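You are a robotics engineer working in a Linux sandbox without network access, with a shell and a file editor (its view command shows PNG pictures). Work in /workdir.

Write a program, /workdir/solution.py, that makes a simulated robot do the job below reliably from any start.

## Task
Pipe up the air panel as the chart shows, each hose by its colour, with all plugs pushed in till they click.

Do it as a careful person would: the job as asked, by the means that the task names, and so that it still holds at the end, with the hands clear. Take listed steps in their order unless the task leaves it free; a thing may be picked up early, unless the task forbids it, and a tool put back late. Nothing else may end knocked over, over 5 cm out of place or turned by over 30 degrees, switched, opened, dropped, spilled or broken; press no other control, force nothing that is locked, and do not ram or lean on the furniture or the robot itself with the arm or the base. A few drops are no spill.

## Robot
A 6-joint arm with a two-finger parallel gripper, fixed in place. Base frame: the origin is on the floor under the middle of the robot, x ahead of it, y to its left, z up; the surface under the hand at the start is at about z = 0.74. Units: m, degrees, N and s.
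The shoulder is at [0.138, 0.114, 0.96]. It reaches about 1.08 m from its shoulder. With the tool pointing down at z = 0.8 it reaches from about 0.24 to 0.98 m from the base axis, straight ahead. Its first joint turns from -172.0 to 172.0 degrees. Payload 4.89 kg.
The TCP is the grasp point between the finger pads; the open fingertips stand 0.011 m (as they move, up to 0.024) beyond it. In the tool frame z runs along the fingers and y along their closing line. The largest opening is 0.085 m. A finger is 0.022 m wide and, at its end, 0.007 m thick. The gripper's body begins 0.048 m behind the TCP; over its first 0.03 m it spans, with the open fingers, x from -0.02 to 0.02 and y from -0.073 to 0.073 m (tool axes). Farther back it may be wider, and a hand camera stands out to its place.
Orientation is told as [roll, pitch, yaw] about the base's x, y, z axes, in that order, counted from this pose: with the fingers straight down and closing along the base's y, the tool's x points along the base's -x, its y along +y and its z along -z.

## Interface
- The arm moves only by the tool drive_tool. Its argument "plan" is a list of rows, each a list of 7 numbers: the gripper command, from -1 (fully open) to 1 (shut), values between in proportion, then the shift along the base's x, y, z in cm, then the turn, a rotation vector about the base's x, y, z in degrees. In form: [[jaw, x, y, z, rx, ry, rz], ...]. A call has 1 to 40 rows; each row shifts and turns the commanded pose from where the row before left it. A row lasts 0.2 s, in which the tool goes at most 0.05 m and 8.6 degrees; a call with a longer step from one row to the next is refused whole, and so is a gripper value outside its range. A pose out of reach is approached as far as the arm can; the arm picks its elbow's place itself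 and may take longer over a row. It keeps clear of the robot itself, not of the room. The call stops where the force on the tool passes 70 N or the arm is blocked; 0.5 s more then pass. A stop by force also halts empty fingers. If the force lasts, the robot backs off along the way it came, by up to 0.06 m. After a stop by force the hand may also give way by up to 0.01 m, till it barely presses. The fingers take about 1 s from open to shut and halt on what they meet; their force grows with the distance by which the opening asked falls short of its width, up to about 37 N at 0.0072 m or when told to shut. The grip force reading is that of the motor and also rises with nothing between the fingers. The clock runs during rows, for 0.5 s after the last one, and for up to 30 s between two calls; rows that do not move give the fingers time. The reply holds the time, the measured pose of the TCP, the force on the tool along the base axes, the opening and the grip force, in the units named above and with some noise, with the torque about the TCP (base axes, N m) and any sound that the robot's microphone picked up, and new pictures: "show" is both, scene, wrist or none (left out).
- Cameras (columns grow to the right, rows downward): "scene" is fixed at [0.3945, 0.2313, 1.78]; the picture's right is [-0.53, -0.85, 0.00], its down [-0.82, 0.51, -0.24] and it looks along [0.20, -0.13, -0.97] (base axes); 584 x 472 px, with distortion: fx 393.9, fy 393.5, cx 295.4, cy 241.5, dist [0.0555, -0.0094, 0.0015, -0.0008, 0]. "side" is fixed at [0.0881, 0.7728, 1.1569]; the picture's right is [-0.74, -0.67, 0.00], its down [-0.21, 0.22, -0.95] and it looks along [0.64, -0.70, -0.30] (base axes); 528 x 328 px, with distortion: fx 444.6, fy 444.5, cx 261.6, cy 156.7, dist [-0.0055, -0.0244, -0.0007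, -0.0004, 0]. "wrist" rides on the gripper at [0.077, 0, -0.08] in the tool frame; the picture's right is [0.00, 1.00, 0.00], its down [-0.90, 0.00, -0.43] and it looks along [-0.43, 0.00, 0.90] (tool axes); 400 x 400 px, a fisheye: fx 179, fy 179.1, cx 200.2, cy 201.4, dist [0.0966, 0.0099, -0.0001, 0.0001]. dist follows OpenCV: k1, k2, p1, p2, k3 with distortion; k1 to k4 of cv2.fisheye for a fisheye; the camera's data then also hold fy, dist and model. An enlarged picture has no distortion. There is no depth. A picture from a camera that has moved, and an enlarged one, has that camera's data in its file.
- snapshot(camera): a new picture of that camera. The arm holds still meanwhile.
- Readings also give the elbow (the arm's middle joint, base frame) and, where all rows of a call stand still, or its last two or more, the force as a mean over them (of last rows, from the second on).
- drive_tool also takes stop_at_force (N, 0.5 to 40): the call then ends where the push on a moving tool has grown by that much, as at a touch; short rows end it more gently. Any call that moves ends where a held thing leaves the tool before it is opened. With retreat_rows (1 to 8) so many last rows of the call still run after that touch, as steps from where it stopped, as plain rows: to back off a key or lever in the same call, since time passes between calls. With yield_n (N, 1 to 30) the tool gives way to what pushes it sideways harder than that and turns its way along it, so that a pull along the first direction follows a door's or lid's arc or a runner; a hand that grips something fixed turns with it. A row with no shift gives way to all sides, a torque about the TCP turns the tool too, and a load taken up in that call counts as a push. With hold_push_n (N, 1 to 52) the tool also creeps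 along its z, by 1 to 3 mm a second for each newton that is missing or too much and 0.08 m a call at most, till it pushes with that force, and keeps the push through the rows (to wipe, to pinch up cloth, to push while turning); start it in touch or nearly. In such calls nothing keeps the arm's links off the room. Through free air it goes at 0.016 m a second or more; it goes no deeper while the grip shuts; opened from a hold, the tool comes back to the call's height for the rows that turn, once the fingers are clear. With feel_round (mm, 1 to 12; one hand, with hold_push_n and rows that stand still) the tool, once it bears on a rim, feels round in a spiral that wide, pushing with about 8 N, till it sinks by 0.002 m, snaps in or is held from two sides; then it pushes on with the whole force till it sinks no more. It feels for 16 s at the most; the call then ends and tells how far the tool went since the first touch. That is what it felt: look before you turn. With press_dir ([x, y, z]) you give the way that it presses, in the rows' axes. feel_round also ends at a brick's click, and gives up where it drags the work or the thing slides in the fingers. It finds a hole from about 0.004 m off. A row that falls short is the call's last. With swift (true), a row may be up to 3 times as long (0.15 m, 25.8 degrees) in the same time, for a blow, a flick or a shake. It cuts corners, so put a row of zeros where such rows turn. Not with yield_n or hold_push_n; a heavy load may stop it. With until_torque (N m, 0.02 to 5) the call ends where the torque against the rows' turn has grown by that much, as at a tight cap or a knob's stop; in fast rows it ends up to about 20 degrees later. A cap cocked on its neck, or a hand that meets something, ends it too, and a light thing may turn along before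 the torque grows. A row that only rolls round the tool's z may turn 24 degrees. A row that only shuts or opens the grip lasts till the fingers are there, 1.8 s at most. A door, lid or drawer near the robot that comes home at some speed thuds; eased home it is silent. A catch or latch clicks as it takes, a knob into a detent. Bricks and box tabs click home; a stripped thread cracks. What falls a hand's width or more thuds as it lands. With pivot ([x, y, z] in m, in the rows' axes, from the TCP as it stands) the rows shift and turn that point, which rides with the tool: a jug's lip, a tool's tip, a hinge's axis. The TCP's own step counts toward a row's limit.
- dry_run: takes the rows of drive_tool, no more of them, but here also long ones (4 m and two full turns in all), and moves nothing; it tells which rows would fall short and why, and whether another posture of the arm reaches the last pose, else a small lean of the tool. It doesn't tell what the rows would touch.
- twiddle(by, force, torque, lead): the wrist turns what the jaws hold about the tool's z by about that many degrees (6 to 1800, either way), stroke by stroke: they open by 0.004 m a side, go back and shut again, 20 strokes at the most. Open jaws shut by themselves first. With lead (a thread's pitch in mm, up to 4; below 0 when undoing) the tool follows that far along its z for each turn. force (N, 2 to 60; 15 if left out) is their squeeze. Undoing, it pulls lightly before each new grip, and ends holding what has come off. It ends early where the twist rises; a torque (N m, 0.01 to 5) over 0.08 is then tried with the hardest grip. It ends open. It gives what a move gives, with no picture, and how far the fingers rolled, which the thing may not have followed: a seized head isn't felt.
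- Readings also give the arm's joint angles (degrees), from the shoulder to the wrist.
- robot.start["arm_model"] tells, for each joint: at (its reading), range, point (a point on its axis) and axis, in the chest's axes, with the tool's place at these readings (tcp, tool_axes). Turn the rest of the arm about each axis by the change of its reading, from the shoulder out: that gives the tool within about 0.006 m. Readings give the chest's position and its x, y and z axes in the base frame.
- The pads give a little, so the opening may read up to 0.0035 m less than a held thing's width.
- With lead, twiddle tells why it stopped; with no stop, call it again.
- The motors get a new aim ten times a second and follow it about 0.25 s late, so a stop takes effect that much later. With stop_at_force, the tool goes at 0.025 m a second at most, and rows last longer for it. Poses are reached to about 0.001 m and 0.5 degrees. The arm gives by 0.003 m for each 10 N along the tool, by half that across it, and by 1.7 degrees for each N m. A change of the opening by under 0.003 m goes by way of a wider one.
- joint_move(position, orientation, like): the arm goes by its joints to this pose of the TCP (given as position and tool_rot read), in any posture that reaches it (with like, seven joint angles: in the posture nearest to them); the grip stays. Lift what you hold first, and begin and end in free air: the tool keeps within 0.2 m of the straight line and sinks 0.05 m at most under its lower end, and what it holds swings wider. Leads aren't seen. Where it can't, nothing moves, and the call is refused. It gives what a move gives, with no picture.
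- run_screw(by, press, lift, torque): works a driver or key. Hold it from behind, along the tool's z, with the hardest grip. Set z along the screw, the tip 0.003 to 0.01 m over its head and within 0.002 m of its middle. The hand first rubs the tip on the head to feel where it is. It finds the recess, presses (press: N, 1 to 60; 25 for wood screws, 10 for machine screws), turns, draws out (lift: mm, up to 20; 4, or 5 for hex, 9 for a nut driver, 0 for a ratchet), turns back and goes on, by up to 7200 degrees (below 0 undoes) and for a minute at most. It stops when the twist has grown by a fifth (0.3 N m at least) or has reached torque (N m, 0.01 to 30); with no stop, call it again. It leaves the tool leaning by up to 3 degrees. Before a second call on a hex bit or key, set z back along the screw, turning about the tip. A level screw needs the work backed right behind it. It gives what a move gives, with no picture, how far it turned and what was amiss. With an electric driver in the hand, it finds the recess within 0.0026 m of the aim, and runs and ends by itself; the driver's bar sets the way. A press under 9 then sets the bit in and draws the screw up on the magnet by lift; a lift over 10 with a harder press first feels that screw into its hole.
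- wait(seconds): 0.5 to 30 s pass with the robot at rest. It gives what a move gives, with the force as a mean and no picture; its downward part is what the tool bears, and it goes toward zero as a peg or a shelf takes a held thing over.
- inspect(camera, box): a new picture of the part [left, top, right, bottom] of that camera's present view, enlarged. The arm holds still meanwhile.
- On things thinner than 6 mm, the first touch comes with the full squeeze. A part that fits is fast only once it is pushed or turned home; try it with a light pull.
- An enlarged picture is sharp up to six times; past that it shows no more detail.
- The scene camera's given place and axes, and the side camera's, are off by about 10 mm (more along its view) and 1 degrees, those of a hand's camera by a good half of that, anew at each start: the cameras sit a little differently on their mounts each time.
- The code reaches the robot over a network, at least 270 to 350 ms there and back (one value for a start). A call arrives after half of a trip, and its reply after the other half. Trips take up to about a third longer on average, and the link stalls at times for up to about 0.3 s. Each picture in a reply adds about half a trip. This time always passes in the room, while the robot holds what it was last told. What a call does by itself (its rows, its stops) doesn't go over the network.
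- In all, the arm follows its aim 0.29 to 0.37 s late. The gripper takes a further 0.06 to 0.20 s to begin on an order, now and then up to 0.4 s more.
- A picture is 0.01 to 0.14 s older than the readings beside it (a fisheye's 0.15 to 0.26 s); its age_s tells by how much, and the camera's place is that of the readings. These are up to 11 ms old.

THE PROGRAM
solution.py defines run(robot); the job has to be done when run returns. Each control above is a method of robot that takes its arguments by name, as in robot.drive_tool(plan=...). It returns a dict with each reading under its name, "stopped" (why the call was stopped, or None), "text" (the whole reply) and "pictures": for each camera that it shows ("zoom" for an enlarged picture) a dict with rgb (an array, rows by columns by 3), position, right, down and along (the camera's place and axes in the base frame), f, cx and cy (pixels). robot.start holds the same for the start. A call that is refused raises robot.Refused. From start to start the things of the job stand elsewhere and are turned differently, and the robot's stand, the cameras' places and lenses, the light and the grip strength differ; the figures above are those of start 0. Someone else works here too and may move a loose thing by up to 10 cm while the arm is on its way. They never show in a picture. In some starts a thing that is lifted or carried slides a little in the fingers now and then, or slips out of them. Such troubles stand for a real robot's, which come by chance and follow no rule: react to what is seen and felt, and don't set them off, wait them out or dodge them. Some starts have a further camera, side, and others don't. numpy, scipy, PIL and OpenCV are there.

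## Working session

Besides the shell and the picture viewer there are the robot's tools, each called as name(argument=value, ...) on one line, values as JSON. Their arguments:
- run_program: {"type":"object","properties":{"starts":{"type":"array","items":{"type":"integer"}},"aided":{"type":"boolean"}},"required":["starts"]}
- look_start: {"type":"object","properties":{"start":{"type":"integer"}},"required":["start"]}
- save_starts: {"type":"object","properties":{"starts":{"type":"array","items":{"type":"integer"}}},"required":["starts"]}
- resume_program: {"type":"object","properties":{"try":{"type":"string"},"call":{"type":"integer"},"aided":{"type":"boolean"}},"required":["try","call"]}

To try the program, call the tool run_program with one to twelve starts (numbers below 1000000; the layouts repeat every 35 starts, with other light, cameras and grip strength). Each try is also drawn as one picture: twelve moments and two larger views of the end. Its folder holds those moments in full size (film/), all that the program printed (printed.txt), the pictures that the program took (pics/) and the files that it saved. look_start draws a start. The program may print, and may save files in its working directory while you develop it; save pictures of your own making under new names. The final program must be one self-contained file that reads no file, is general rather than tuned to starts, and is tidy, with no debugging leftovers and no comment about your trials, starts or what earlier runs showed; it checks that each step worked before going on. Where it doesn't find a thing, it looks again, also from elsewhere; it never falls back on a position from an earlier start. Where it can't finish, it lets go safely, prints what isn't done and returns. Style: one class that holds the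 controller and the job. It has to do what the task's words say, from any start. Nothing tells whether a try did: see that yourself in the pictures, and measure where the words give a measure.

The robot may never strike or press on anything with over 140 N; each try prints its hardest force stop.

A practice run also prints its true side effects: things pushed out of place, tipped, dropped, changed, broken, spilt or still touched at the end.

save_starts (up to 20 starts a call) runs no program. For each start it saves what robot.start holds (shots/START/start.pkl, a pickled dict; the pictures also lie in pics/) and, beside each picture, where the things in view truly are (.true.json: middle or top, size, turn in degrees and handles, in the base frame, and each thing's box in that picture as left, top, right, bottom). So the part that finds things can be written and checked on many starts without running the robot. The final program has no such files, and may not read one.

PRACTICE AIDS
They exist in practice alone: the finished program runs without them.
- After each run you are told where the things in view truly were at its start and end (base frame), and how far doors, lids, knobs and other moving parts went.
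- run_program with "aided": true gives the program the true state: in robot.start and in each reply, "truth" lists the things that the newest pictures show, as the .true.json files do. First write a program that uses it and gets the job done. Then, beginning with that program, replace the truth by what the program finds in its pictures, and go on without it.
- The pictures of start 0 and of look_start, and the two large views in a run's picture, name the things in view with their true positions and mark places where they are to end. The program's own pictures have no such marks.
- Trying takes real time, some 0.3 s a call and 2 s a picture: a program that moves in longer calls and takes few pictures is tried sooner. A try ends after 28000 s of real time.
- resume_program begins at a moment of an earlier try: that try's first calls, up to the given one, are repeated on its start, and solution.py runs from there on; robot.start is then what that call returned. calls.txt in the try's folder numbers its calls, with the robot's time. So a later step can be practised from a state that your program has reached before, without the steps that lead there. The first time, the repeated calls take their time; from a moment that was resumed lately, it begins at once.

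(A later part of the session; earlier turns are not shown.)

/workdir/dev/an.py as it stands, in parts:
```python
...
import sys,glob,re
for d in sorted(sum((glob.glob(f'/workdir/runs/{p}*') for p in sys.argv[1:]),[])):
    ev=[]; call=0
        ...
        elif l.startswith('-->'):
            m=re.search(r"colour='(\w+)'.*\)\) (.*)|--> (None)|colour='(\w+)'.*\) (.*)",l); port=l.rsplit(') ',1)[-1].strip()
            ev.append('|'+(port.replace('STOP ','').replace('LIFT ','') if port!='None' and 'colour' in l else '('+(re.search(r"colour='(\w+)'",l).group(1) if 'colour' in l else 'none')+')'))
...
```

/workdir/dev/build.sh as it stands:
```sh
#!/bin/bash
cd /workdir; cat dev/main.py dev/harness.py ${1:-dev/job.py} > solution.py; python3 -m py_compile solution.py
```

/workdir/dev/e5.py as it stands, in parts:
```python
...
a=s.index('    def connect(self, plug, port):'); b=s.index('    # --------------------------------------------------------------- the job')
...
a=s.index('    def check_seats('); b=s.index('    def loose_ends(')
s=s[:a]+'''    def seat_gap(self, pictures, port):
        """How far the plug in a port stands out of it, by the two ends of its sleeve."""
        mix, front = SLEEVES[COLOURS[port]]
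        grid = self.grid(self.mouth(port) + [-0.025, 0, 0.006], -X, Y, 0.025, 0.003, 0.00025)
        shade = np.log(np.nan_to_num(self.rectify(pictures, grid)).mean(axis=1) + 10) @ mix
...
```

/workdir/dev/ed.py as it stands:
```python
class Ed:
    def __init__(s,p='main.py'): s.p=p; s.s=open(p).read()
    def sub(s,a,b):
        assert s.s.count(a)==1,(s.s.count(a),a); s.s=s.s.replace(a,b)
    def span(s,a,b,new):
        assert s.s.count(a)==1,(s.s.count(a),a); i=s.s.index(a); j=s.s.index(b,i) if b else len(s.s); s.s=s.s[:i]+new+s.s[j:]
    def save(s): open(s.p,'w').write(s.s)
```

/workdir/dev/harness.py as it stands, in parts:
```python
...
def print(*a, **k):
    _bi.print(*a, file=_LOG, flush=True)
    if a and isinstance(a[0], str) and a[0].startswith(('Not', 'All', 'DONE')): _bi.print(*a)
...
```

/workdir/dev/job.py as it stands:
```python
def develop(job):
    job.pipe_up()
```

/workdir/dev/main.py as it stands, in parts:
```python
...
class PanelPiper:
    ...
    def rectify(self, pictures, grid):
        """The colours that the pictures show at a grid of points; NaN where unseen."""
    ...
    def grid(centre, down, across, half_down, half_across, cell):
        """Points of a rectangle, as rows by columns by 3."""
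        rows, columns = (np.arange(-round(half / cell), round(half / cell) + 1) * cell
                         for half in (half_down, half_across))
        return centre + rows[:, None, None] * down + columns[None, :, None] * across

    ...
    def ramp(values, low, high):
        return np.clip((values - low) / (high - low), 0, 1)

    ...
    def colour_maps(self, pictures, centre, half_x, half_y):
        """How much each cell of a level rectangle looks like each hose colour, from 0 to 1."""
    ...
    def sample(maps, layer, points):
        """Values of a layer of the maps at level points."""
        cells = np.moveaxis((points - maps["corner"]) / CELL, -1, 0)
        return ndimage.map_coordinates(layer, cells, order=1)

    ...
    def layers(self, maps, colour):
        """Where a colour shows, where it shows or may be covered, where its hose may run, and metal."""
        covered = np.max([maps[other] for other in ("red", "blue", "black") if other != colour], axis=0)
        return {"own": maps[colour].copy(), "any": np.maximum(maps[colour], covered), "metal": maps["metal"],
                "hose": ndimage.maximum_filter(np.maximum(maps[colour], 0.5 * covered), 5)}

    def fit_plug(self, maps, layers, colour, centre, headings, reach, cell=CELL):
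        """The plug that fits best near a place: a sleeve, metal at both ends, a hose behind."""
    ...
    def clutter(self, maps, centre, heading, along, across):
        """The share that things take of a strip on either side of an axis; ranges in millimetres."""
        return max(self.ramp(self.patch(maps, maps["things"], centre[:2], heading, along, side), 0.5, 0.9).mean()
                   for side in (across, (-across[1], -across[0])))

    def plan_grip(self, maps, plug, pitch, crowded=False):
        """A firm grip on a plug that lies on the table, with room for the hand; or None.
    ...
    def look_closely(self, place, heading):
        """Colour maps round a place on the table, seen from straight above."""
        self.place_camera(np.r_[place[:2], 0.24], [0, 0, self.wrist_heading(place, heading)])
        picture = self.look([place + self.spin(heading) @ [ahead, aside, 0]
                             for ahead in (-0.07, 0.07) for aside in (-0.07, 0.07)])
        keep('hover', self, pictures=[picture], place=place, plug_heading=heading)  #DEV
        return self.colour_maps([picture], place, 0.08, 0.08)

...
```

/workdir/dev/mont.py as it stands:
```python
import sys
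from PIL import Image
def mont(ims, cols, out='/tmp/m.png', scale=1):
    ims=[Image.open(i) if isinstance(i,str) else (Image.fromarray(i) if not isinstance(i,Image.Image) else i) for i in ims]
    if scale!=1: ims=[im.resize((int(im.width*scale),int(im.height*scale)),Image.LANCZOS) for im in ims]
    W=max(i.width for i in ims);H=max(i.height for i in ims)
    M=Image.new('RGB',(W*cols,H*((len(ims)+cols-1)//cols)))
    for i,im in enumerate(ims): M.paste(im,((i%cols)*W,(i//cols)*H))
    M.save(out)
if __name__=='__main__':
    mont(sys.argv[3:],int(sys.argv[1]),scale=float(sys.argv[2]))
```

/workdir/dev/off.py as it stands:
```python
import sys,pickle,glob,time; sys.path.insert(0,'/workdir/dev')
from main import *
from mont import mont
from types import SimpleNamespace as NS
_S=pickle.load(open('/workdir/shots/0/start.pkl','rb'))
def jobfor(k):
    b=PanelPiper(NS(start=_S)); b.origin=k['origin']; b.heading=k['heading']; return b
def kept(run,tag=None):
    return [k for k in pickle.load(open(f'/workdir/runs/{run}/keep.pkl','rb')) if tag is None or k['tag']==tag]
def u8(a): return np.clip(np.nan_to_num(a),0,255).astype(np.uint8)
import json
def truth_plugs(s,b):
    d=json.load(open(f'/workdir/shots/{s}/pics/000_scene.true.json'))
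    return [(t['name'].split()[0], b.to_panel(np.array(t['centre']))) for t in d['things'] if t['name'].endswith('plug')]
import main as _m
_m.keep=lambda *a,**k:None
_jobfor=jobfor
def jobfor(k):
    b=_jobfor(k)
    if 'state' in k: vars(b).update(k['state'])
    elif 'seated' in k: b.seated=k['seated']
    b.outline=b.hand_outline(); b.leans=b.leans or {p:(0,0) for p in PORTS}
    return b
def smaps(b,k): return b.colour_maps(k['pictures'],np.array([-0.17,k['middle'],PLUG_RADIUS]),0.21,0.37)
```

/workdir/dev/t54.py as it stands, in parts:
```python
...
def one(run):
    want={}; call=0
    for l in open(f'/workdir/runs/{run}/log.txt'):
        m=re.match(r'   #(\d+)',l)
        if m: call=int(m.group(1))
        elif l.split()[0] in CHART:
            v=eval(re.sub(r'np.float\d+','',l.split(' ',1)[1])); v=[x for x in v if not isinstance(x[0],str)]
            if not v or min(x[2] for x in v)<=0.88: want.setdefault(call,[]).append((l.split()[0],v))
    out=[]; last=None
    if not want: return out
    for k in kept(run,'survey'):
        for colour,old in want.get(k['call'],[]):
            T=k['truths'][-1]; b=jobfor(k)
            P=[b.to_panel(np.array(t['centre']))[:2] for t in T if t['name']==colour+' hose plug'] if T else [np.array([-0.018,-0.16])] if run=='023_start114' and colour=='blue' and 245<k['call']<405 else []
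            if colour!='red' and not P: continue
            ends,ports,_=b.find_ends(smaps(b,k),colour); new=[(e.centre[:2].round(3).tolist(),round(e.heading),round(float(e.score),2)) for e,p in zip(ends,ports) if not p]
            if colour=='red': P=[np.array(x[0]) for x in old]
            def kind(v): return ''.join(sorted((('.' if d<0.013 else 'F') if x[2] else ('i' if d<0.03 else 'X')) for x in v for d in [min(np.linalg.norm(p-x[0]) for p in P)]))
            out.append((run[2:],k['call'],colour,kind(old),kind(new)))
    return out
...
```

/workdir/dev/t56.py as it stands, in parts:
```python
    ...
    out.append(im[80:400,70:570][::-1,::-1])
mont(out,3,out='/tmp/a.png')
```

View /tmp/survey.png

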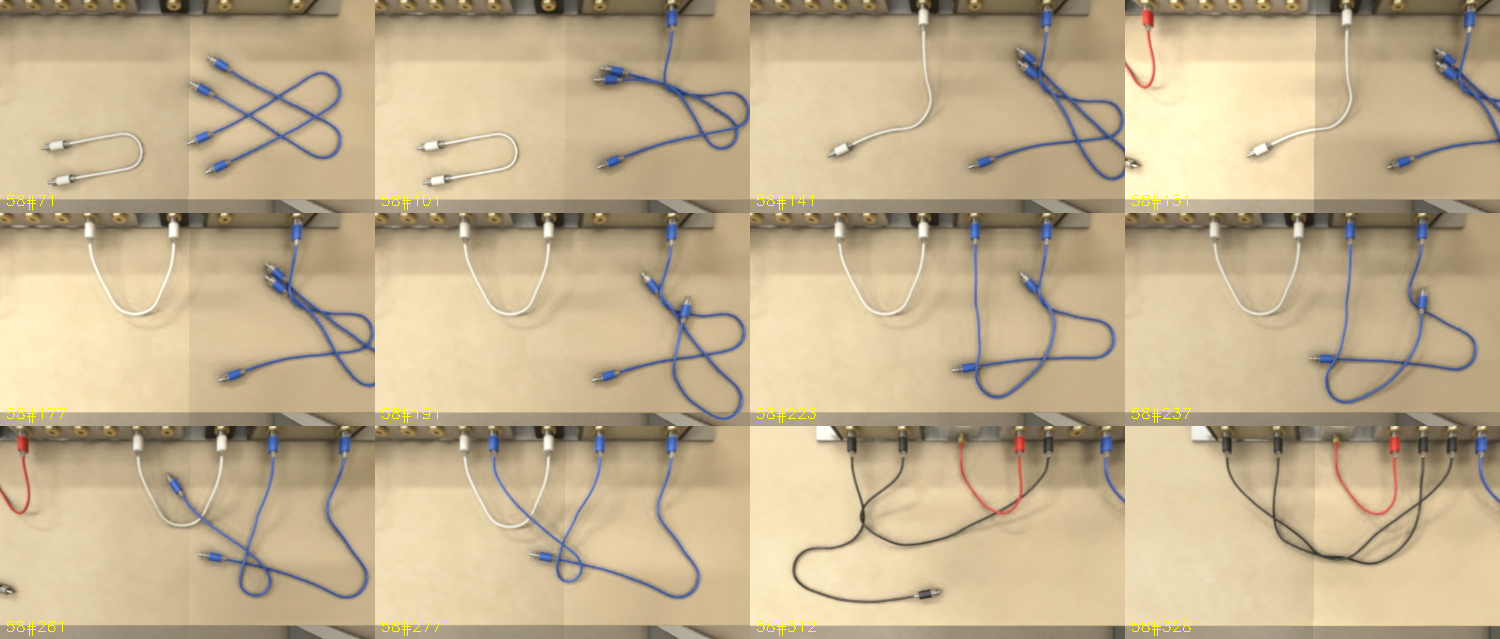

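```bash
cd /workdir/dev; cat > t57.py <<'E'
# hovers that ended in 'grip None'
from off import *
import re
out=[]
for d in sorted(sum((glob.glob(f'/workdir/runs/{p}*') for p in sys.argv[1:]),[])):
    run=d.split('/')[-1]; call=0; ks=None
    for l in open(d+'/log.txt'):
        m=re.match(r'   #(\d+)',l)
        if m: call=int(m.group(1))
        if l.startswith('-->'): colour=re.search(r"colour='(\w+)'",l); port=l.rsplit(') ',1)[-1].strip()
        if l.startswith('grip None'):
            ks=ks or kept(run,'hover'); k=[k for k in ks if k['call']<=call][-1]; b=jobfor(k); c=colour.group(1)
            m=b.colour_maps(k['pictures'],k['place'],0.08,0.08)
            p=b.fit_plug(m,b.layers(m,c),c,k['place'],k['plug_heading']+np.arange(-14,15,2),0.009)
            cl=[round(float(b.clutter(m,p.centre,p.heading,1000*s+np.array([-11,11]),(9,15))),2) for s in(-0.002,-0.005,0.001)]
            g=b.grid(p.centre,-X,-Y,0.05,0.05,0.0006); im=np.ascontiguousarray(u8(b.rectify(k['pictures'],g)))
            t=b.sample(m,m['things'],g[...,:2]); 
            cv2.drawContours(im,cv2.findContours((t>0.6).astype(np.uint8),1,1)[0],-1,(0,255,0),1)
            cv2.putText(im,f"{run[9:]}#{call} {port[-4:]}",(2,12),0,0.4,(255,0,0),1); cv2.putText(im,f"{min(cl)} {p.centre[:2].round(2)} {'C' if b.plan_grip(m,p,b.leans[port][0],True) else '-'}",(2,160),0,0.35,(255,0,0),1); out.append(im)
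mont(out,9,out='/tmp/a.png'); print(len(out))
E
python3 t57.py 025 026 | tail -1
```

```text
39
```

View /tmp/a.png

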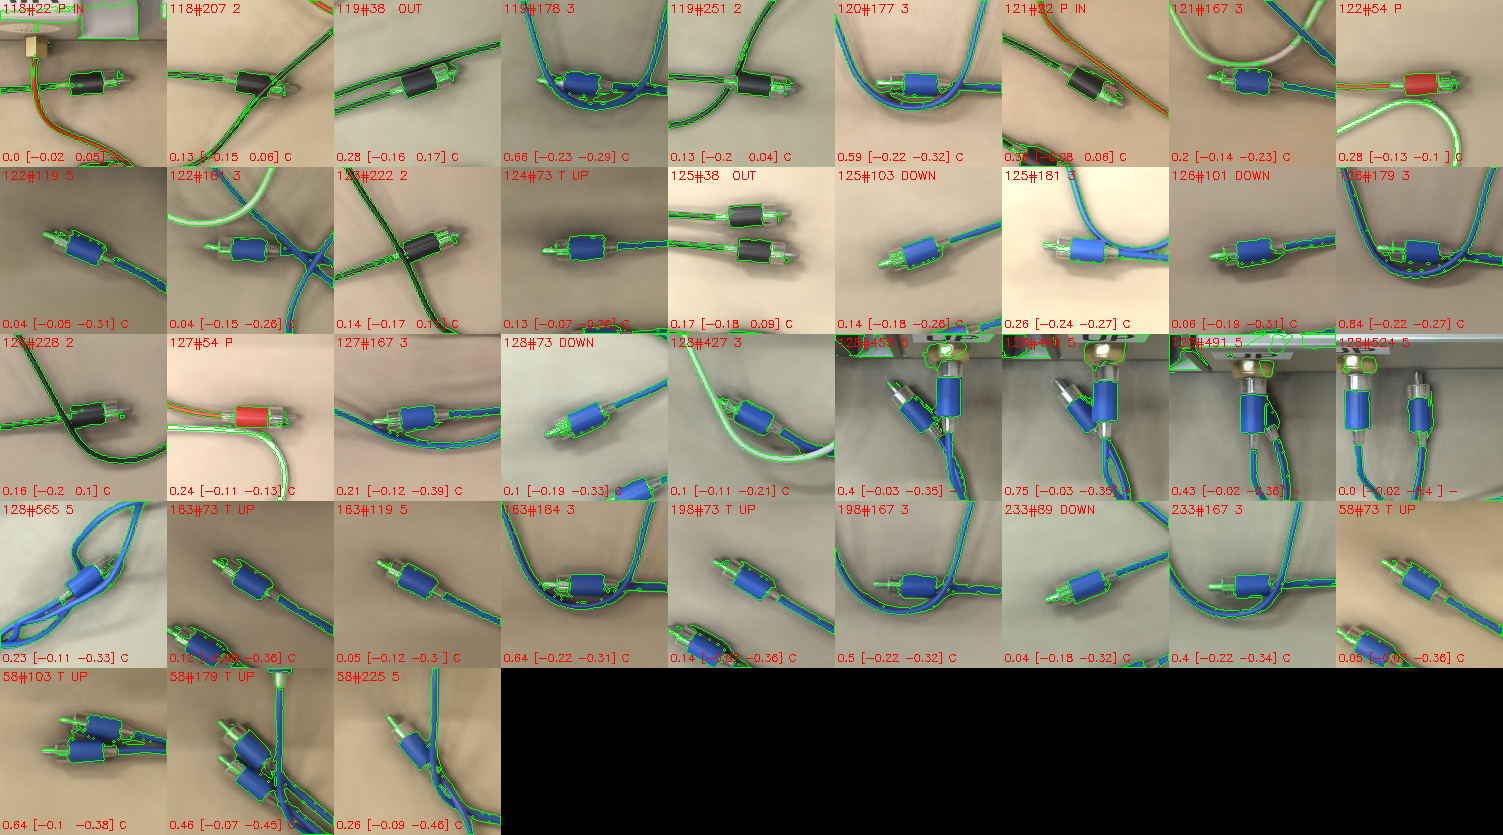

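```bash
cd /workdir/dev; python3 - <<'E'
from ed import Ed
e=Ed()
e.sub('''        return dict(maps, things=np.max(list(maps.values()), axis=0),
''','''        # Right beside blue things a shadow lacks it too.
        solid = maps["black"] * np.maximum(1 - ndimage.maximum_filter(maps["blue"], 15), self.ramp(darkness, 0.9, 1.2))
        return dict(maps, things=np.max([maps["red"], maps["blue"], maps["white"], solid], axis=0),
''')
e.save()
E
python3 t57.py 025 026 | tail -1
```

```text
39
```

View /tmp/a.png

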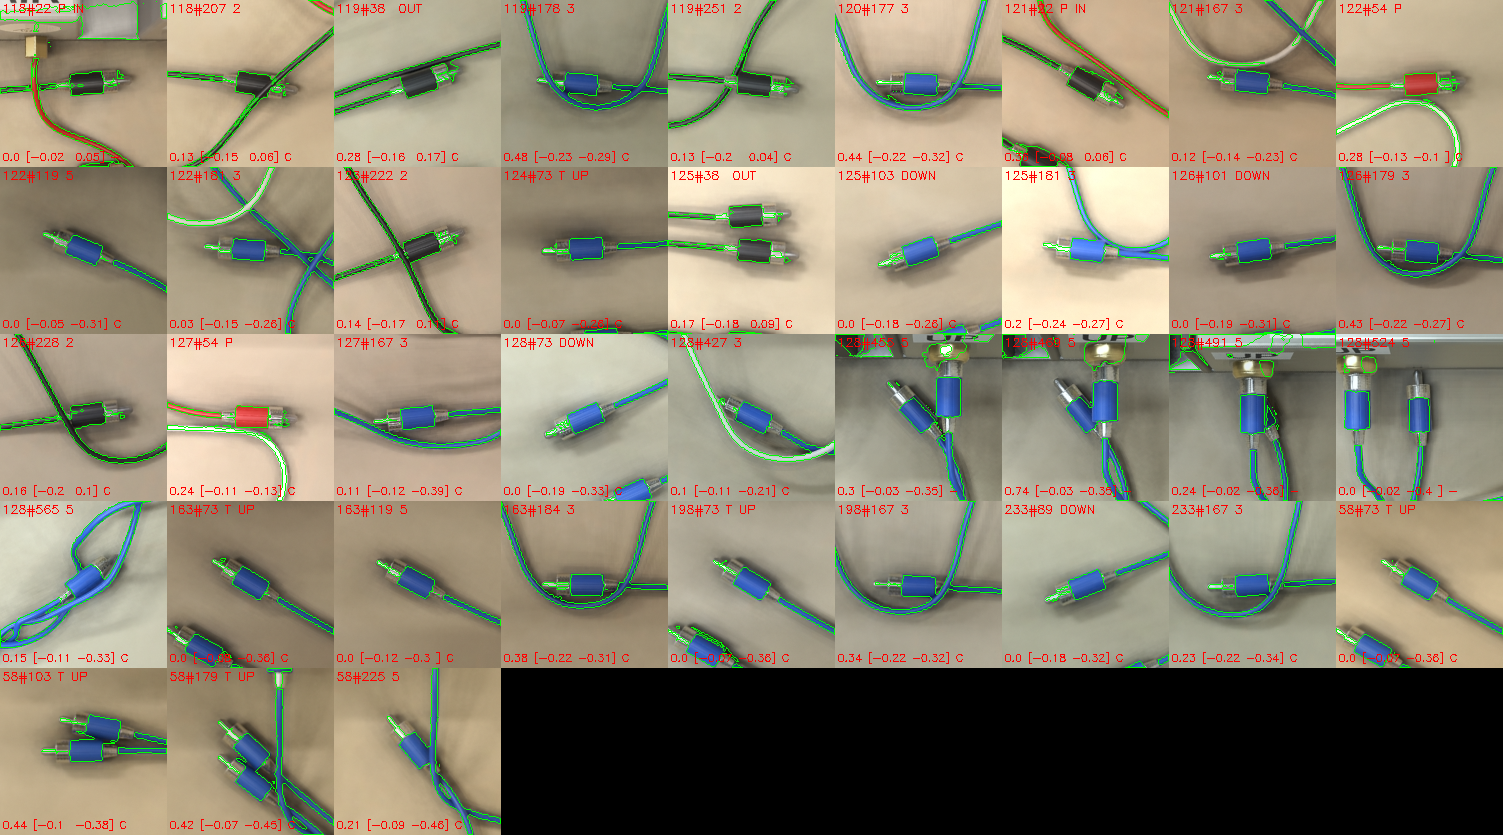

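```bash
cd /workdir/dev; cp main.py main_v9.py; ./build.sh
```

```text
(no output)
```

run_program(starts=[129,130,131,132,133,134,135,136,137,138,139,140])

```text
start 129: the program ran to its end; ended at 585 s after 219 calls; force stops 0; side effects: none; picture: runs/027_start129/film.png
truly, at the start (base frame, m): black air hose middle [0.675, 0.609, 0.742]; black hose plug middle [0.676, 0.471, 0.747], turned 16.0 degrees; black hose plug middle [0.73, 0.482, 0.747], turned 29.0 degrees; black air hose middle [0.699, 0.474, 0.744]; black hose plug middle [0.641, 0.35, 0.747], turned -9.0 degrees; black hose plug middle [0.696, 0.337, 0.747], turned -8.0 degrees; blue air hose middle [0.602, -0.107, 0.742]; blue hose plug middle [0.608, 0.032, 0.747], turned 177.0 degrees; blue hose plug middle [0.662, 0.018, 0.747], turned 176.0 degrees; white air hose middle [0.658, 0.13, 0.743]; white hose plug middle [0.639, 0.211, 0.747], turned -40.0 degrees; white hose plug middle [0.695, 0.212, 0.747], turned -158.0 degrees; blue air hose middle [0.696, -0.054, 0.742]; blue hose plug middle [0.682, 0.088, 0.747], turned -143.0 degrees; blue hose plug middle [0.736, 0.073, 0.747], turned 170.0 degrees; red air hose middle [0.788, 0.317, 0.746]
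truly, at the end (base frame, m): black air hose middle [0.699, 0.394, 0.756]; black hose plug middle [0.824, 0.283, 0.78], turned -96.0 degrees; black hose plug middle [0.824, 0.495, 0.78], turned -97.0 degrees; black air hose middle [0.719, 0.406, 0.758]; black hose plug middle [0.824, 0.241, 0.78], turned -87.0 degrees; black hose plug middle [0.824, 0.57, 0.78], turned -90.0 degrees; blue air hose middle [0.723, 0.026, 0.763]; blue hose plug middle [0.824, 0.199, 0.78], turned 90.0 degrees; blue hose plug middle [0.824, -0.145, 0.78], turned 87.0 degrees; white air hose middle [0.747, 0.101, 0.764]; white hose plug middle [0.824, 0.157, 0.78], turned 90.0 degrees; white hose plug middle [0.824, 0.035, 0.78], turned -88.0 degrees; blue air hose middle [0.695, 0.024, 0.756]; blue hose plug middle [0.824, 0.115, 0.78], turned -90.0 degrees; blue hose plug middle [0.824, -0.04, 0.78], turned 94.0 degrees; red air hose middle [0.769, 0.36, 0.759]
All hoses are plugged in.

start 130: the program ran to its end; ended at 620 s after 231 calls; force stops 0; side effects: none; picture: runs/027_start130/film.png
truly, at the start (base frame, m): black air hose middle [0.626, 0.589, 0.742]; black hose plug middle [0.564, 0.466, 0.747], turned -4.0 degrees; black hose plug middle [0.618, 0.451, 0.747], turned -2.0 degrees; black air hose middle [0.639, 0.49, 0.743]; black hose plug middle [0.637, 0.351, 0.747], turned 18.0 degrees; black hose plug middle [0.691, 0.366, 0.747], turned 27.0 degrees; blue air hose middle [0.615, -0.165, 0.742]; blue hose plug middle [0.629, -0.027, 0.747], turned 176.0 degrees; blue hose plug middle [0.683, -0.044, 0.747], turned 172.0 degrees; white air hose middle [0.678, 0.199, 0.743]; white hose plug middle [0.673, 0.286, 0.747], turned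 -57.0 degrees; white hose plug middle [0.727, 0.271, 0.747], turned -32.0 degrees; blue air hose middle [0.723, -0.01, 0.742]; blue hose plug middle [0.643, 0.103, 0.747], turned -143.0 degrees; blue hose plug middle [0.695, 0.125, 0.747], turned -147.0 degrees; red air hose middle [0.735, 0.321, 0.749]
truly, at the end (base frame, m): black air hose middle [0.67, 0.407, 0.761]; black hose plug middle [0.774, 0.241, 0.78], turned -93.0 degrees; black hose plug middle [0.774, 0.57, 0.78], turned -91.0 degrees; black air hose middle [0.656, 0.391, 0.755]; black hose plug middle [0.774, 0.283, 0.78], turned -91.0 degrees; black hose plug middle [0.774, 0.495, 0.78], turned -177.0 degrees; blue air hose middle [0.65, 0.011, 0.754]; blue hose plug middle [0.774, 0.115, 0.78], turned 92.0 degrees; blue hose plug middle [0.774, -0.04, 0.78], turned 122.0 degrees; white air hose middle [0.696, 0.098, 0.766]; white hose plug middle [0.774, 0.157, 0.78], turned 92.0 degrees; white hose plug middle [0.774, 0.035, 0.78], turned 94.0 degrees; blue air hose middle [0.707, 0.022, 0.768]; blue hose plug middle [0.774, 0.199, 0.781], turned -57.0 degrees; blue hose plug middle [0.774, -0.145, 0.78], turned 52.0 degrees; red air hose middle [0.719, 0.36, 0.762]
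All hoses are plugged in.

start 131: the program ran to its end; ended at 804 s after 293 calls; force stops 0; side effects: none; picture: runs/027_start131/film.png
truly, at the start (base frame, m): black air hose middle [0.69, 0.437, 0.742]; black hose plug middle [0.592, 0.34, 0.747], turned 11.0 degrees; black hose plug middle [0.638, 0.309, 0.747], turned -2.0 degrees; black air hose middle [0.733, 0.538, 0.744]; black hose plug middle [0.727, 0.4, 0.747], turned -17.0 degrees; black hose plug middle [0.78, 0.408, 0.747], turned 29.0 degrees; blue air hose middle [0.582, -0.11, 0.742]; blue hose plug middle [0.591, 0.029, 0.747], turned 169.0 degrees; blue hose plug middle [0.645, 0.014, 0.747], turned 177.0 degrees; white air hose middle [0.595, 0.099, 0.743]; white hose plug middle [0.586, 0.186, 0.747], turned -87.0 degrees; white hose plug middle [0.64, 0.174, 0.747], turned -113.0 degrees; blue air hose middle [0.783, -0.2, 0.742]; blue hose plug middle [0.72, -0.077, 0.747], turned -154.0 degrees; blue hose plug middle [0.774, -0.062, 0.747], turned -155.0 degrees; red air hose middle [0.776, 0.281, 0.746]
truly, at the end (base frame, m): black air hose middle [0.741, 0.348, 0.767]; black hose plug middle [0.824, 0.191, 0.78], turned -91.0 degrees; black hose plug middle [0.824, 0.519, 0.78], turned -88.0 degrees; black air hose middle [0.704, 0.342, 0.755]; black hose plug middle [0.824, 0.233, 0.78], turned 155.0 degrees; black hose plug middle [0.824, 0.445, 0.779], turned 110.0 degrees; blue air hose middle [0.724, -0.023, 0.761]; blue hose plug middle [0.824, 0.149, 0.78], turned 43.0 degrees; blue hose plug middle [0.824, -0.195, 0.78], turned -101.0 degrees; white air hose middle [0.747, 0.046, 0.765]; white hose plug middle [0.824, 0.107, 0.78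], turned -98.0 degrees; white hose plug middle [0.824, -0.015, 0.78], turned 97.0 degrees; blue air hose middle [0.694, -0.012, 0.757]; blue hose plug middle [0.824, 0.065, 0.78], turned -103.0 degrees; blue hose plug middle [0.824, -0.09, 0.78], turned -82.0 degrees; red air hose middle [0.769, 0.313, 0.757]
All hoses are plugged in.

start 132: the program ran to its end; ended at 631 s after 233 calls; force stops 0; side effects: none; picture: runs/027_start132/film.png
truly, at the start (base frame, m): black air hose middle [0.672, 0.455, 0.743]; black hose plug middle [0.614, 0.33, 0.747], turned 163.0 degrees; black hose plug middle [0.668, 0.317, 0.747], turned 166.0 degrees; black air hose middle [0.736, 0.542, 0.744]; black hose plug middle [0.75, 0.418, 0.747], turned 25.0 degrees; black hose plug middle [0.793, 0.407, 0.747], turned 16.0 degrees; blue air hose middle [0.544, -0.153, 0.731]; blue hose plug middle [0.583, -0.021, 0.747], turned 149.0 degrees; blue hose plug middle [0.632, -0.05, 0.747], turned 148.0 degrees; white air hose middle [0.687, 0.068, 0.743]; white hose plug middle [0.65, 0.147, 0.747], turned -60.0 degrees; white hose plug middle [0.706, 0.153, 0.747], turned -93.0 degrees; blue air hose middle [0.739, -0.075, 0.743]; blue hose plug middle [0.674, 0.048, 0.747], turned 148.0 degrees; blue hose plug middle [0.727, 0.064, 0.747], turned -136.0 degrees; red air hose middle [0.768, 0.29, 0.746]
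truly, at the end (base frame, m): black air hose middle [0.72, 0.357, 0.761]; black hose plug middle [0.824, 0.191, 0.78], turned -90.0 degrees; black hose plug middle [0.824, 0.52, 0.78], turned -89.0 degrees; black air hose middle [0.716, 0.336, 0.76]; black hose plug middle [0.824, 0.445, 0.78], turned 83.0 degrees; black hose plug middle [0.824, 0.233, 0.78], turned 91.0 degrees; blue air hose middle [0.694, -0.009, 0.756]; blue hose plug middle [0.824, 0.065, 0.78], turned 90.0 degrees; blue hose plug middle [0.824, -0.09, 0.78], turned 90.0 degrees; white air hose middle [0.747, 0.044, 0.764]; white hose plug middle [0.824, 0.107, 0.78], turned 90.0 degrees; white hose plug middle [0.824, -0.015, 0.78], turned -91.0 degrees; blue air hose middle [0.724, -0.024, 0.761]; blue hose plug middle [0.824, 0.149, 0.78], turned -93.0 degrees; blue hose plug middle [0.824, -0.195, 0.78], turned 93.0 degrees; red air hose middle [0.769, 0.314, 0.757]
All hoses are plugged in.

start 133: the program ran to its end; ended at 590 s after 219 calls; force stops 0; side effects: none; picture: runs/027_start133/film.png
truly, at the start (base frame, m): black air hose middle [0.616, 0.566, 0.743]; black hose plug middle [0.58, 0.436, 0.747], turned -12.0 degrees; black hose plug middle [0.63, 0.425, 0.747], turned 4.0 degrees; black air hose middle [0.58, 0.432, 0.742]; black hose plug middle [0.511, 0.312, 0.747], turned 150.0 degrees; black hose plug middle [0.564, 0.293, 0.747], turned 2.0 degrees; blue air hose middle [0.511, -0.178, 0.742]; blue hose plug middle [0.503, -0.04, 0.747], turned -178.0 degrees; blue hose plug middle [0.558, -0.048, 0.747], turned -179.0 degrees; white air hose middle [0.483, 0.083, 0.743]; white hose plug middle [0.498, 0.169, 0.747], turned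 -109.0 degrees; white hose plug middle [0.547, 0.142, 0.747], turned -156.0 degrees; blue air hose middle [0.693, -0.149, 0.742]; blue hose plug middle [0.622, -0.034, 0.747], turned -147.0 degrees; blue hose plug middle [0.672, -0.009, 0.747], turned -148.0 degrees; red air hose middle [0.672, 0.261, 0.75]
truly, at the end (base frame, m): black air hose middle [0.603, 0.349, 0.756]; black hose plug middle [0.724, 0.233, 0.78], turned -90.0 degrees; black hose plug middle [0.724, 0.445, 0.78], turned 102.0 degrees; black air hose middle [0.619, 0.359, 0.762]; black hose plug middle [0.724, 0.191, 0.78], turned -151.0 degrees; black hose plug middle [0.724, 0.52, 0.78], turned -101.0 degrees; blue air hose middle [0.624, -0.023, 0.762]; blue hose plug middle [0.724, 0.149, 0.78], turned 75.0 degrees; blue hose plug middle [0.724, -0.195, 0.78], turned 113.0 degrees; white air hose middle [0.645, 0.045, 0.771]; white hose plug middle [0.724, 0.107, 0.78], turned 91.0 degrees; white hose plug middle [0.724, -0.015, 0.78], turned 84.0 degrees; blue air hose middle [0.594, -0.006, 0.755]; blue hose plug middle [0.724, 0.065, 0.78], turned 99.0 degrees; blue hose plug middle [0.724, -0.09, 0.78], turned -104.0 degrees; red air hose middle [0.667, 0.314, 0.763]
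All hoses are plugged in.

start 134: the program ran to its end; ended at 579 s after 217 calls; force stops 0; side effects: none; picture: runs/027_start134/film.png
truly, at the start (base frame, m): black air hose middle [0.674, 0.471, 0.744]; black hose plug middle [0.602, 0.352, 0.747], turned 157.0 degrees; black hose plug middle [0.653, 0.335, 0.747], turned 163.0 degrees; black air hose middle [0.733, 0.459, 0.742]; black hose plug middle [0.712, 0.322, 0.747], turned -1.0 degrees; black hose plug middle [0.765, 0.325, 0.747], turned 166.0 degrees; blue air hose middle [0.623, -0.139, 0.742]; blue hose plug middle [0.583, -0.007, 0.747], turned -164.0 degrees; blue hose plug middle [0.639, -0.002, 0.747], turned -165.0 degrees; white air hose middle [0.679, 0.095, 0.743]; white hose plug middle [0.65, 0.178, 0.747], turned -54.0 degrees; white hose plug middle [0.706, 0.178, 0.747], turned -120.0 degrees; blue air hose middle [0.767, -0.084, 0.742]; blue hose plug middle [0.718, 0.045, 0.747], turned -155.0 degrees; blue hose plug middle [0.774, 0.054, 0.747], turned -160.0 degrees; red air hose middle [0.769, 0.306, 0.746]
truly, at the end (base frame, m): black air hose middle [0.745, 0.357, 0.766]; black hose plug middle [0.824, 0.52, 0.78], turned -90.0 degrees; black hose plug middle [0.824, 0.191, 0.78], turned 16.0 degrees; black air hose middle [0.699, 0.341, 0.755]; black hose plug middle [0.824, 0.233, 0.78], turned 94.0 degrees; black hose plug middle [0.824, 0.445, 0.78], turned 96.0 degrees; blue air hose middle [0.724, -0.023, 0.762]; blue hose plug middle [0.824, 0.149, 0.78], turned 91.0 degrees; blue hose plug middle [0.824, -0.195, 0.78], turned -87.0 degrees; white air hose middle [0.745, 0.045, 0.77]; white hose plug middle [0.824, 0.107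, 0.78], turned 89.0 degrees; white hose plug middle [0.824, -0.015, 0.78], turned -92.0 degrees; blue air hose middle [0.694, -0.013, 0.755]; blue hose plug middle [0.824, 0.065, 0.78], turned -100.0 degrees; blue hose plug middle [0.824, -0.09, 0.78], turned 85.0 degrees; red air hose middle [0.782, 0.296, 0.754]
All hoses are plugged in.

start 135: the program ran to its end; ended at 607 s after 217 calls; force stops 0; side effects: none; picture: runs/027_start135/film.png
truly, at the start (base frame, m): black air hose middle [0.575, 0.588, 0.742]; black hose plug middle [0.487, 0.481, 0.747], turned -20.0 degrees; black hose plug middle [0.537, 0.455, 0.747], turned -18.0 degrees; black air hose middle [0.693, 0.692, 0.742]; black hose plug middle [0.645, 0.562, 0.747], turned -1.0 degrees; black hose plug middle [0.701, 0.554, 0.747], turned 1.0 degrees; blue air hose middle [0.615, 0.085, 0.742]; blue hose plug middle [0.594, 0.222, 0.747], turned -163.0 degrees; blue hose plug middle [0.65, 0.219, 0.747], turned -12.0 degrees; white air hose middle [0.512, 0.293, 0.743]; white hose plug middle [0.474, 0.371, 0.747], turned -45.0 degrees; white hose plug middle [0.529, 0.379, 0.747], turned -111.0 degrees; blue air hose middle [0.682, -0.003, 0.743]; blue hose plug middle [0.603, 0.109, 0.747], turned -161.0 degrees; blue hose plug middle [0.66, 0.135, 0.747], turned 14.0 degrees; red air hose middle [0.69, 0.416, 0.746]
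truly, at the end (base frame, m): black air hose middle [0.62, 0.507, 0.759]; black hose plug middle [0.724, 0.341, 0.78], turned -55.0 degrees; black hose plug middle [0.724, 0.67, 0.779], turned -95.0 degrees; black air hose middle [0.618, 0.489, 0.757]; black hose plug middle [0.724, 0.595, 0.78], turned -79.0 degrees; black hose plug middle [0.724, 0.383, 0.78], turned 90.0 degrees; blue air hose middle [0.623, 0.089, 0.759]; blue hose plug middle [0.724, 0.215, 0.78], turned 80.0 degrees; blue hose plug middle [0.724, 0.06, 0.78], turned 91.0 degrees; white air hose middle [0.647, 0.195, 0.764]; white hose plug middle [0.724, 0.257, 0.78], turned 90.0 degrees; white hose plug middle [0.724, 0.135, 0.78], turned -91.0 degrees; blue air hose middle [0.663, 0.105, 0.769]; blue hose plug middle [0.724, 0.299, 0.78], turned -90.0 degrees; blue hose plug middle [0.724, -0.045, 0.78], turned 90.0 degrees; red air hose middle [0.668, 0.461, 0.759]
All hoses are plugged in.

start 136: the program ran to its end; ended at 677 s after 255 calls; force stops 0; side effects: none; picture: runs/027_start136/film.png
truly, at the start (base frame, m): black air hose middle [0.683, 0.551, 0.742]; black hose plug middle [0.635, 0.421, 0.747], turned -1.0 degrees; black hose plug middle [0.69, 0.412, 0.747], turned 1.0 degrees; black air hose middle [0.811, 0.585, 0.742]; black hose plug middle [0.805, 0.447, 0.747], turned 17.0 degrees; black hose plug middle [0.86, 0.455, 0.747], turned 19.0 degrees; blue air hose middle [0.628, -0.154, 0.742]; blue hose plug middle [0.639, -0.016, 0.747], turned 166.0 degrees; blue hose plug middle [0.693, -0.032, 0.747], turned 169.0 degrees; white air hose middle [0.724, 0.246, 0.743]; white hose plug middle [0.725, 0.333, 0.747], turned -72.0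 degrees; white hose plug middle [0.778, 0.315, 0.747], turned -137.0 degrees; blue air hose middle [0.765, -0.151, 0.742]; blue hose plug middle [0.802, -0.017, 0.747], turned 163.0 degrees; blue hose plug middle [0.852, -0.043, 0.747], turned 162.0 degrees; red air hose middle [0.839, 0.307, 0.749]
truly, at the end (base frame, m): black air hose middle [0.77, 0.407, 0.759]; black hose plug middle [0.874, 0.241, 0.78], turned -98.0 degrees; black hose plug middle [0.874, 0.57, 0.78], turned -91.0 degrees; black air hose middle [0.75, 0.392, 0.755]; black hose plug middle [0.874, 0.283, 0.78], turned -94.0 degrees; black hose plug middle [0.874, 0.495, 0.78], turned -93.0 degrees; blue air hose middle [0.773, 0.027, 0.765]; blue hose plug middle [0.874, 0.199, 0.78], turned 89.0 degrees; blue hose plug middle [0.874, -0.145, 0.78], turned -93.0 degrees; white air hose middle [0.796, 0.095, 0.768]; white hose plug middle [0.874, 0.157, 0.78], turned 88.0 degrees; white hose plug middle [0.874, 0.035, 0.78], turned -104.0 degrees; blue air hose middle [0.743, 0.037, 0.758]; blue hose plug middle [0.874, 0.115, 0.78], turned 92.0 degrees; blue hose plug middle [0.874, -0.04, 0.78], turned -92.0 degrees; red air hose middle [0.817, 0.356, 0.76]
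All hoses are plugged in.

start 137: the program ran to its end; ended at 699 s after 271 calls; force stops 0; side effects: none; picture: runs/027_start137/film.png
truly, at the start (base frame, m): black air hose middle [0.536, 0.492, 0.742]; black hose plug middle [0.551, 0.354, 0.747], turned -172.0 degrees; black hose plug middle [0.604, 0.372, 0.747], turned 26.0 degrees; black air hose middle [0.738, 0.466, 0.742]; black hose plug middle [0.657, 0.36, 0.747], turned -31.0 degrees; black hose plug middle [0.703, 0.329, 0.747], turned -28.0 degrees; blue air hose middle [0.633, -0.232, 0.742]; blue hose plug middle [0.569, -0.109, 0.747], turned -48.0 degrees; blue hose plug middle [0.623, -0.094, 0.747], turned -159.0 degrees; white air hose middle [0.576, 0.017, 0.743]; white hose plug middle [0.578, 0.105, 0.747], turned -82.0 degrees; white hose plug middle [0.631, 0.085, 0.747], turned -152.0 degrees; blue air hose middle [0.588, -0.104, 0.745]; blue hose plug middle [0.579, 0.032, 0.747], turned 173.0 degrees; blue hose plug middle [0.634, 0.022, 0.747], turned -179.0 degrees; red air hose middle [0.71, 0.285, 0.746]
truly, at the end (base frame, m): black air hose middle [0.67, 0.355, 0.76]; black hose plug middle [0.774, 0.191, 0.78], turned 30.0 degrees; black hose plug middle [0.774, 0.52, 0.78], turned -92.0 degrees; black air hose middle [0.648, 0.334, 0.757]; black hose plug middle [0.772, 0.234, 0.78], turned 26.0 degrees; black hose plug middle [0.774, 0.445, 0.78], turned -87.0 degrees; blue air hose middle [0.673, -0.023, 0.762]; blue hose plug middle [0.774, 0.149, 0.78], turned 95.0 degrees; blue hose plug middle [0.774, -0.195, 0.78], turned -107.0 degrees; white air hose middle [0.697, 0.045, 0.766]; white hose plug middle [0.774, 0.107,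 0.78], turned 91.0 degrees; white hose plug middle [0.774, -0.015, 0.78], turned 98.0 degrees; blue air hose middle [0.659, -0.011, 0.756]; blue hose plug middle [0.774, 0.065, 0.78], turned 90.0 degrees; blue hose plug middle [0.774, -0.09, 0.78], turned 114.0 degrees; red air hose middle [0.719, 0.312, 0.759]
All hoses are plugged in.

start 138: the program ran to its end; ended at 605 s after 231 calls; force stops 0; side effects: none; picture: runs/027_start138/film.png
truly, at the start (base frame, m): black air hose middle [0.668, 0.659, 0.742]; black hose plug middle [0.583, 0.549, 0.747], turned -16.0 degrees; black hose plug middle [0.633, 0.525, 0.747], turned -14.0 degrees; black air hose middle [0.564, 0.544, 0.744]; black hose plug middle [0.575, 0.407, 0.747], turned 21.0 degrees; black hose plug middle [0.628, 0.424, 0.747], turned 22.0 degrees; blue air hose middle [0.563, -0.086, 0.742]; blue hose plug middle [0.532, 0.049, 0.747], turned -168.0 degrees; blue hose plug middle [0.588, 0.05, 0.747], turned -169.0 degrees; white air hose middle [0.568, 0.151, 0.743]; white hose plug middle [0.556, 0.238, 0.747], turned -64.0 degrees; white hose plug middle [0.611, 0.227, 0.747], turned -129.0 degrees; blue air hose middle [0.689, -0.08, 0.742]; blue hose plug middle [0.682, 0.059, 0.747], turned -178.0 degrees; blue hose plug middle [0.737, 0.05, 0.747], turned -179.0 degrees; red air hose middle [0.729, 0.382, 0.746]
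truly, at the end (base frame, m): black air hose middle [0.649, 0.443, 0.755]; black hose plug middle [0.773, 0.334, 0.78], turned -102.0 degrees; black hose plug middle [0.774, 0.545, 0.78], turned 93.0 degrees; black air hose middle [0.668, 0.457, 0.761]; black hose plug middle [0.774, 0.291, 0.78], turned 100.0 degrees; black hose plug middle [0.774, 0.62, 0.78], turned -91.0 degrees; blue air hose middle [0.674, 0.077, 0.762]; blue hose plug middle [0.774, 0.249, 0.78], turned -147.0 degrees; blue hose plug middle [0.774, -0.095, 0.78], turned -101.0 degrees; white air hose middle [0.695, 0.145, 0.77]; white hose plug middle [0.774, 0.207, 0.78], turned 88.0 degrees; white hose plug middle [0.774, 0.085, 0.78], turned -68.0 degrees; blue air hose middle [0.644, 0.087, 0.755]; blue hose plug middle [0.774, 0.165, 0.78], turned 97.0 degrees; blue hose plug middle [0.774, 0.01, 0.78], turned -92.0 degrees; red air hose middle [0.719, 0.414, 0.756]
All hoses are plugged in.

start 139: the program ran to its end; ended at 583 s after 217 calls; force stops 0; side effects: none; picture: runs/027_start139/film.png
truly, at the start (base frame, m): black air hose middle [0.623, 0.653, 0.742]; black hose plug middle [0.553, 0.533, 0.747], turned -11.0 degrees; black hose plug middle [0.606, 0.516, 0.747], turned -9.0 degrees; black air hose middle [0.733, 0.637, 0.742]; black hose plug middle [0.672, 0.513, 0.747], turned -7.0 degrees; black hose plug middle [0.726, 0.499, 0.747], turned -5.0 degrees; blue air hose middle [0.6, -0.017, 0.743]; blue hose plug middle [0.528, 0.103, 0.747], turned 19.0 degrees; blue hose plug middle [0.582, 0.12, 0.747], turned 20.0 degrees; white air hose middle [0.572, 0.256, 0.743]; white hose plug middle [0.553, 0.341, 0.747], turned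 -59.0 degrees; white hose plug middle [0.609, 0.335, 0.747], turned -124.0 degrees; blue air hose middle [0.669, -0.086, 0.743]; blue hose plug middle [0.704, 0.048, 0.747], turned 154.0 degrees; blue hose plug middle [0.755, 0.024, 0.747], turned -151.0 degrees; red air hose middle [0.739, 0.362, 0.746]
truly, at the end (base frame, m): black air hose middle [0.67, 0.456, 0.76]; black hose plug middle [0.774, 0.291, 0.78], turned -94.0 degrees; black hose plug middle [0.774, 0.62, 0.78], turned -90.0 degrees; black air hose middle [0.667, 0.439, 0.757]; black hose plug middle [0.774, 0.545, 0.78], turned 162.0 degrees; black hose plug middle [0.774, 0.333, 0.78], turned 95.0 degrees; blue air hose middle [0.678, 0.078, 0.766]; blue hose plug middle [0.774, 0.249, 0.78], turned 88.0 degrees; blue hose plug middle [0.774, -0.095, 0.78], turned -91.0 degrees; white air hose middle [0.696, 0.146, 0.767]; white hose plug middle [0.774, 0.207, 0.78], turned 91.0 degrees; white hose plug middle [0.774, 0.085, 0.78], turned -91.0 degrees; blue air hose middle [0.681, 0.043, 0.759]; blue hose plug middle [0.774, 0.165, 0.78], turned -90.0 degrees; blue hose plug middle [0.774, 0.01, 0.78], turned -91.0 degrees; red air hose middle [0.718, 0.409, 0.759]
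All hoses are plugged in.

start 140: the program ran to its end; ended at 807 s after 305 calls; force stops 0; side effects: none; picture: runs/027_start140/film.png
truly, at the start (base frame, m): black air hose middle [0.699, 0.522, 0.746]; black hose plug middle [0.647, 0.402, 0.747], turned 149.0 degrees; black hose plug middle [0.702, 0.39, 0.747], turned -9.0 degrees; black air hose middle [0.685, 0.45, 0.743]; black hose plug middle [0.66, 0.313, 0.747], turned -3.0 degrees; black hose plug middle [0.717, 0.315, 0.747], turned 7.0 degrees; blue air hose middle [0.727, -0.117, 0.742]; blue hose plug middle [0.658, 0.003, 0.747], turned 5.0 degrees; blue hose plug middle [0.712, 0.021, 0.747], turned -132.0 degrees; white air hose middle [0.584, 0.051, 0.743]; white hose plug middle [0.539, 0.126, 0.747], turned -41.0 degrees; white hose plug middle [0.594, 0.138, 0.747], turned -107.0 degrees; blue air hose middle [0.732, -0.26, 0.743]; blue hose plug middle [0.672, -0.136, 0.747], turned -161.0 degrees; blue hose plug middle [0.726, -0.121, 0.747], turned -174.0 degrees; red air hose middle [0.704, 0.239, 0.746]
truly, at the end (base frame, m): black air hose middle [0.67, 0.305, 0.764]; black hose plug middle [0.774, 0.47, 0.78], turned -88.0 degrees; black hose plug middle [0.774, 0.141, 0.78], turned -74.0 degrees; black air hose middle [0.653, 0.301, 0.756]; black hose plug middle [0.774, 0.183, 0.78], turned -91.0 degrees; black hose plug middle [0.774, 0.395, 0.78], turned -101.0 degrees; blue air hose middle [0.703, -0.082, 0.765]; blue hose plug middle [0.774, 0.099, 0.78], turned -102.0 degrees; blue hose plug middle [0.774, -0.245, 0.78], turned -93.0 degrees; white air hose middle [0.695, -0.005, 0.771]; white hose plug middle [0.774, 0.057, 0.78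], turned 90.0 degrees; white hose plug middle [0.774, -0.065, 0.78], turned 109.0 degrees; blue air hose middle [0.644, -0.066, 0.756]; blue hose plug middle [0.774, 0.015, 0.78], turned 92.0 degrees; blue hose plug middle [0.774, -0.14, 0.78], turned -92.0 degrees; red air hose middle [0.719, 0.262, 0.759]
All hoses are plugged in.
```

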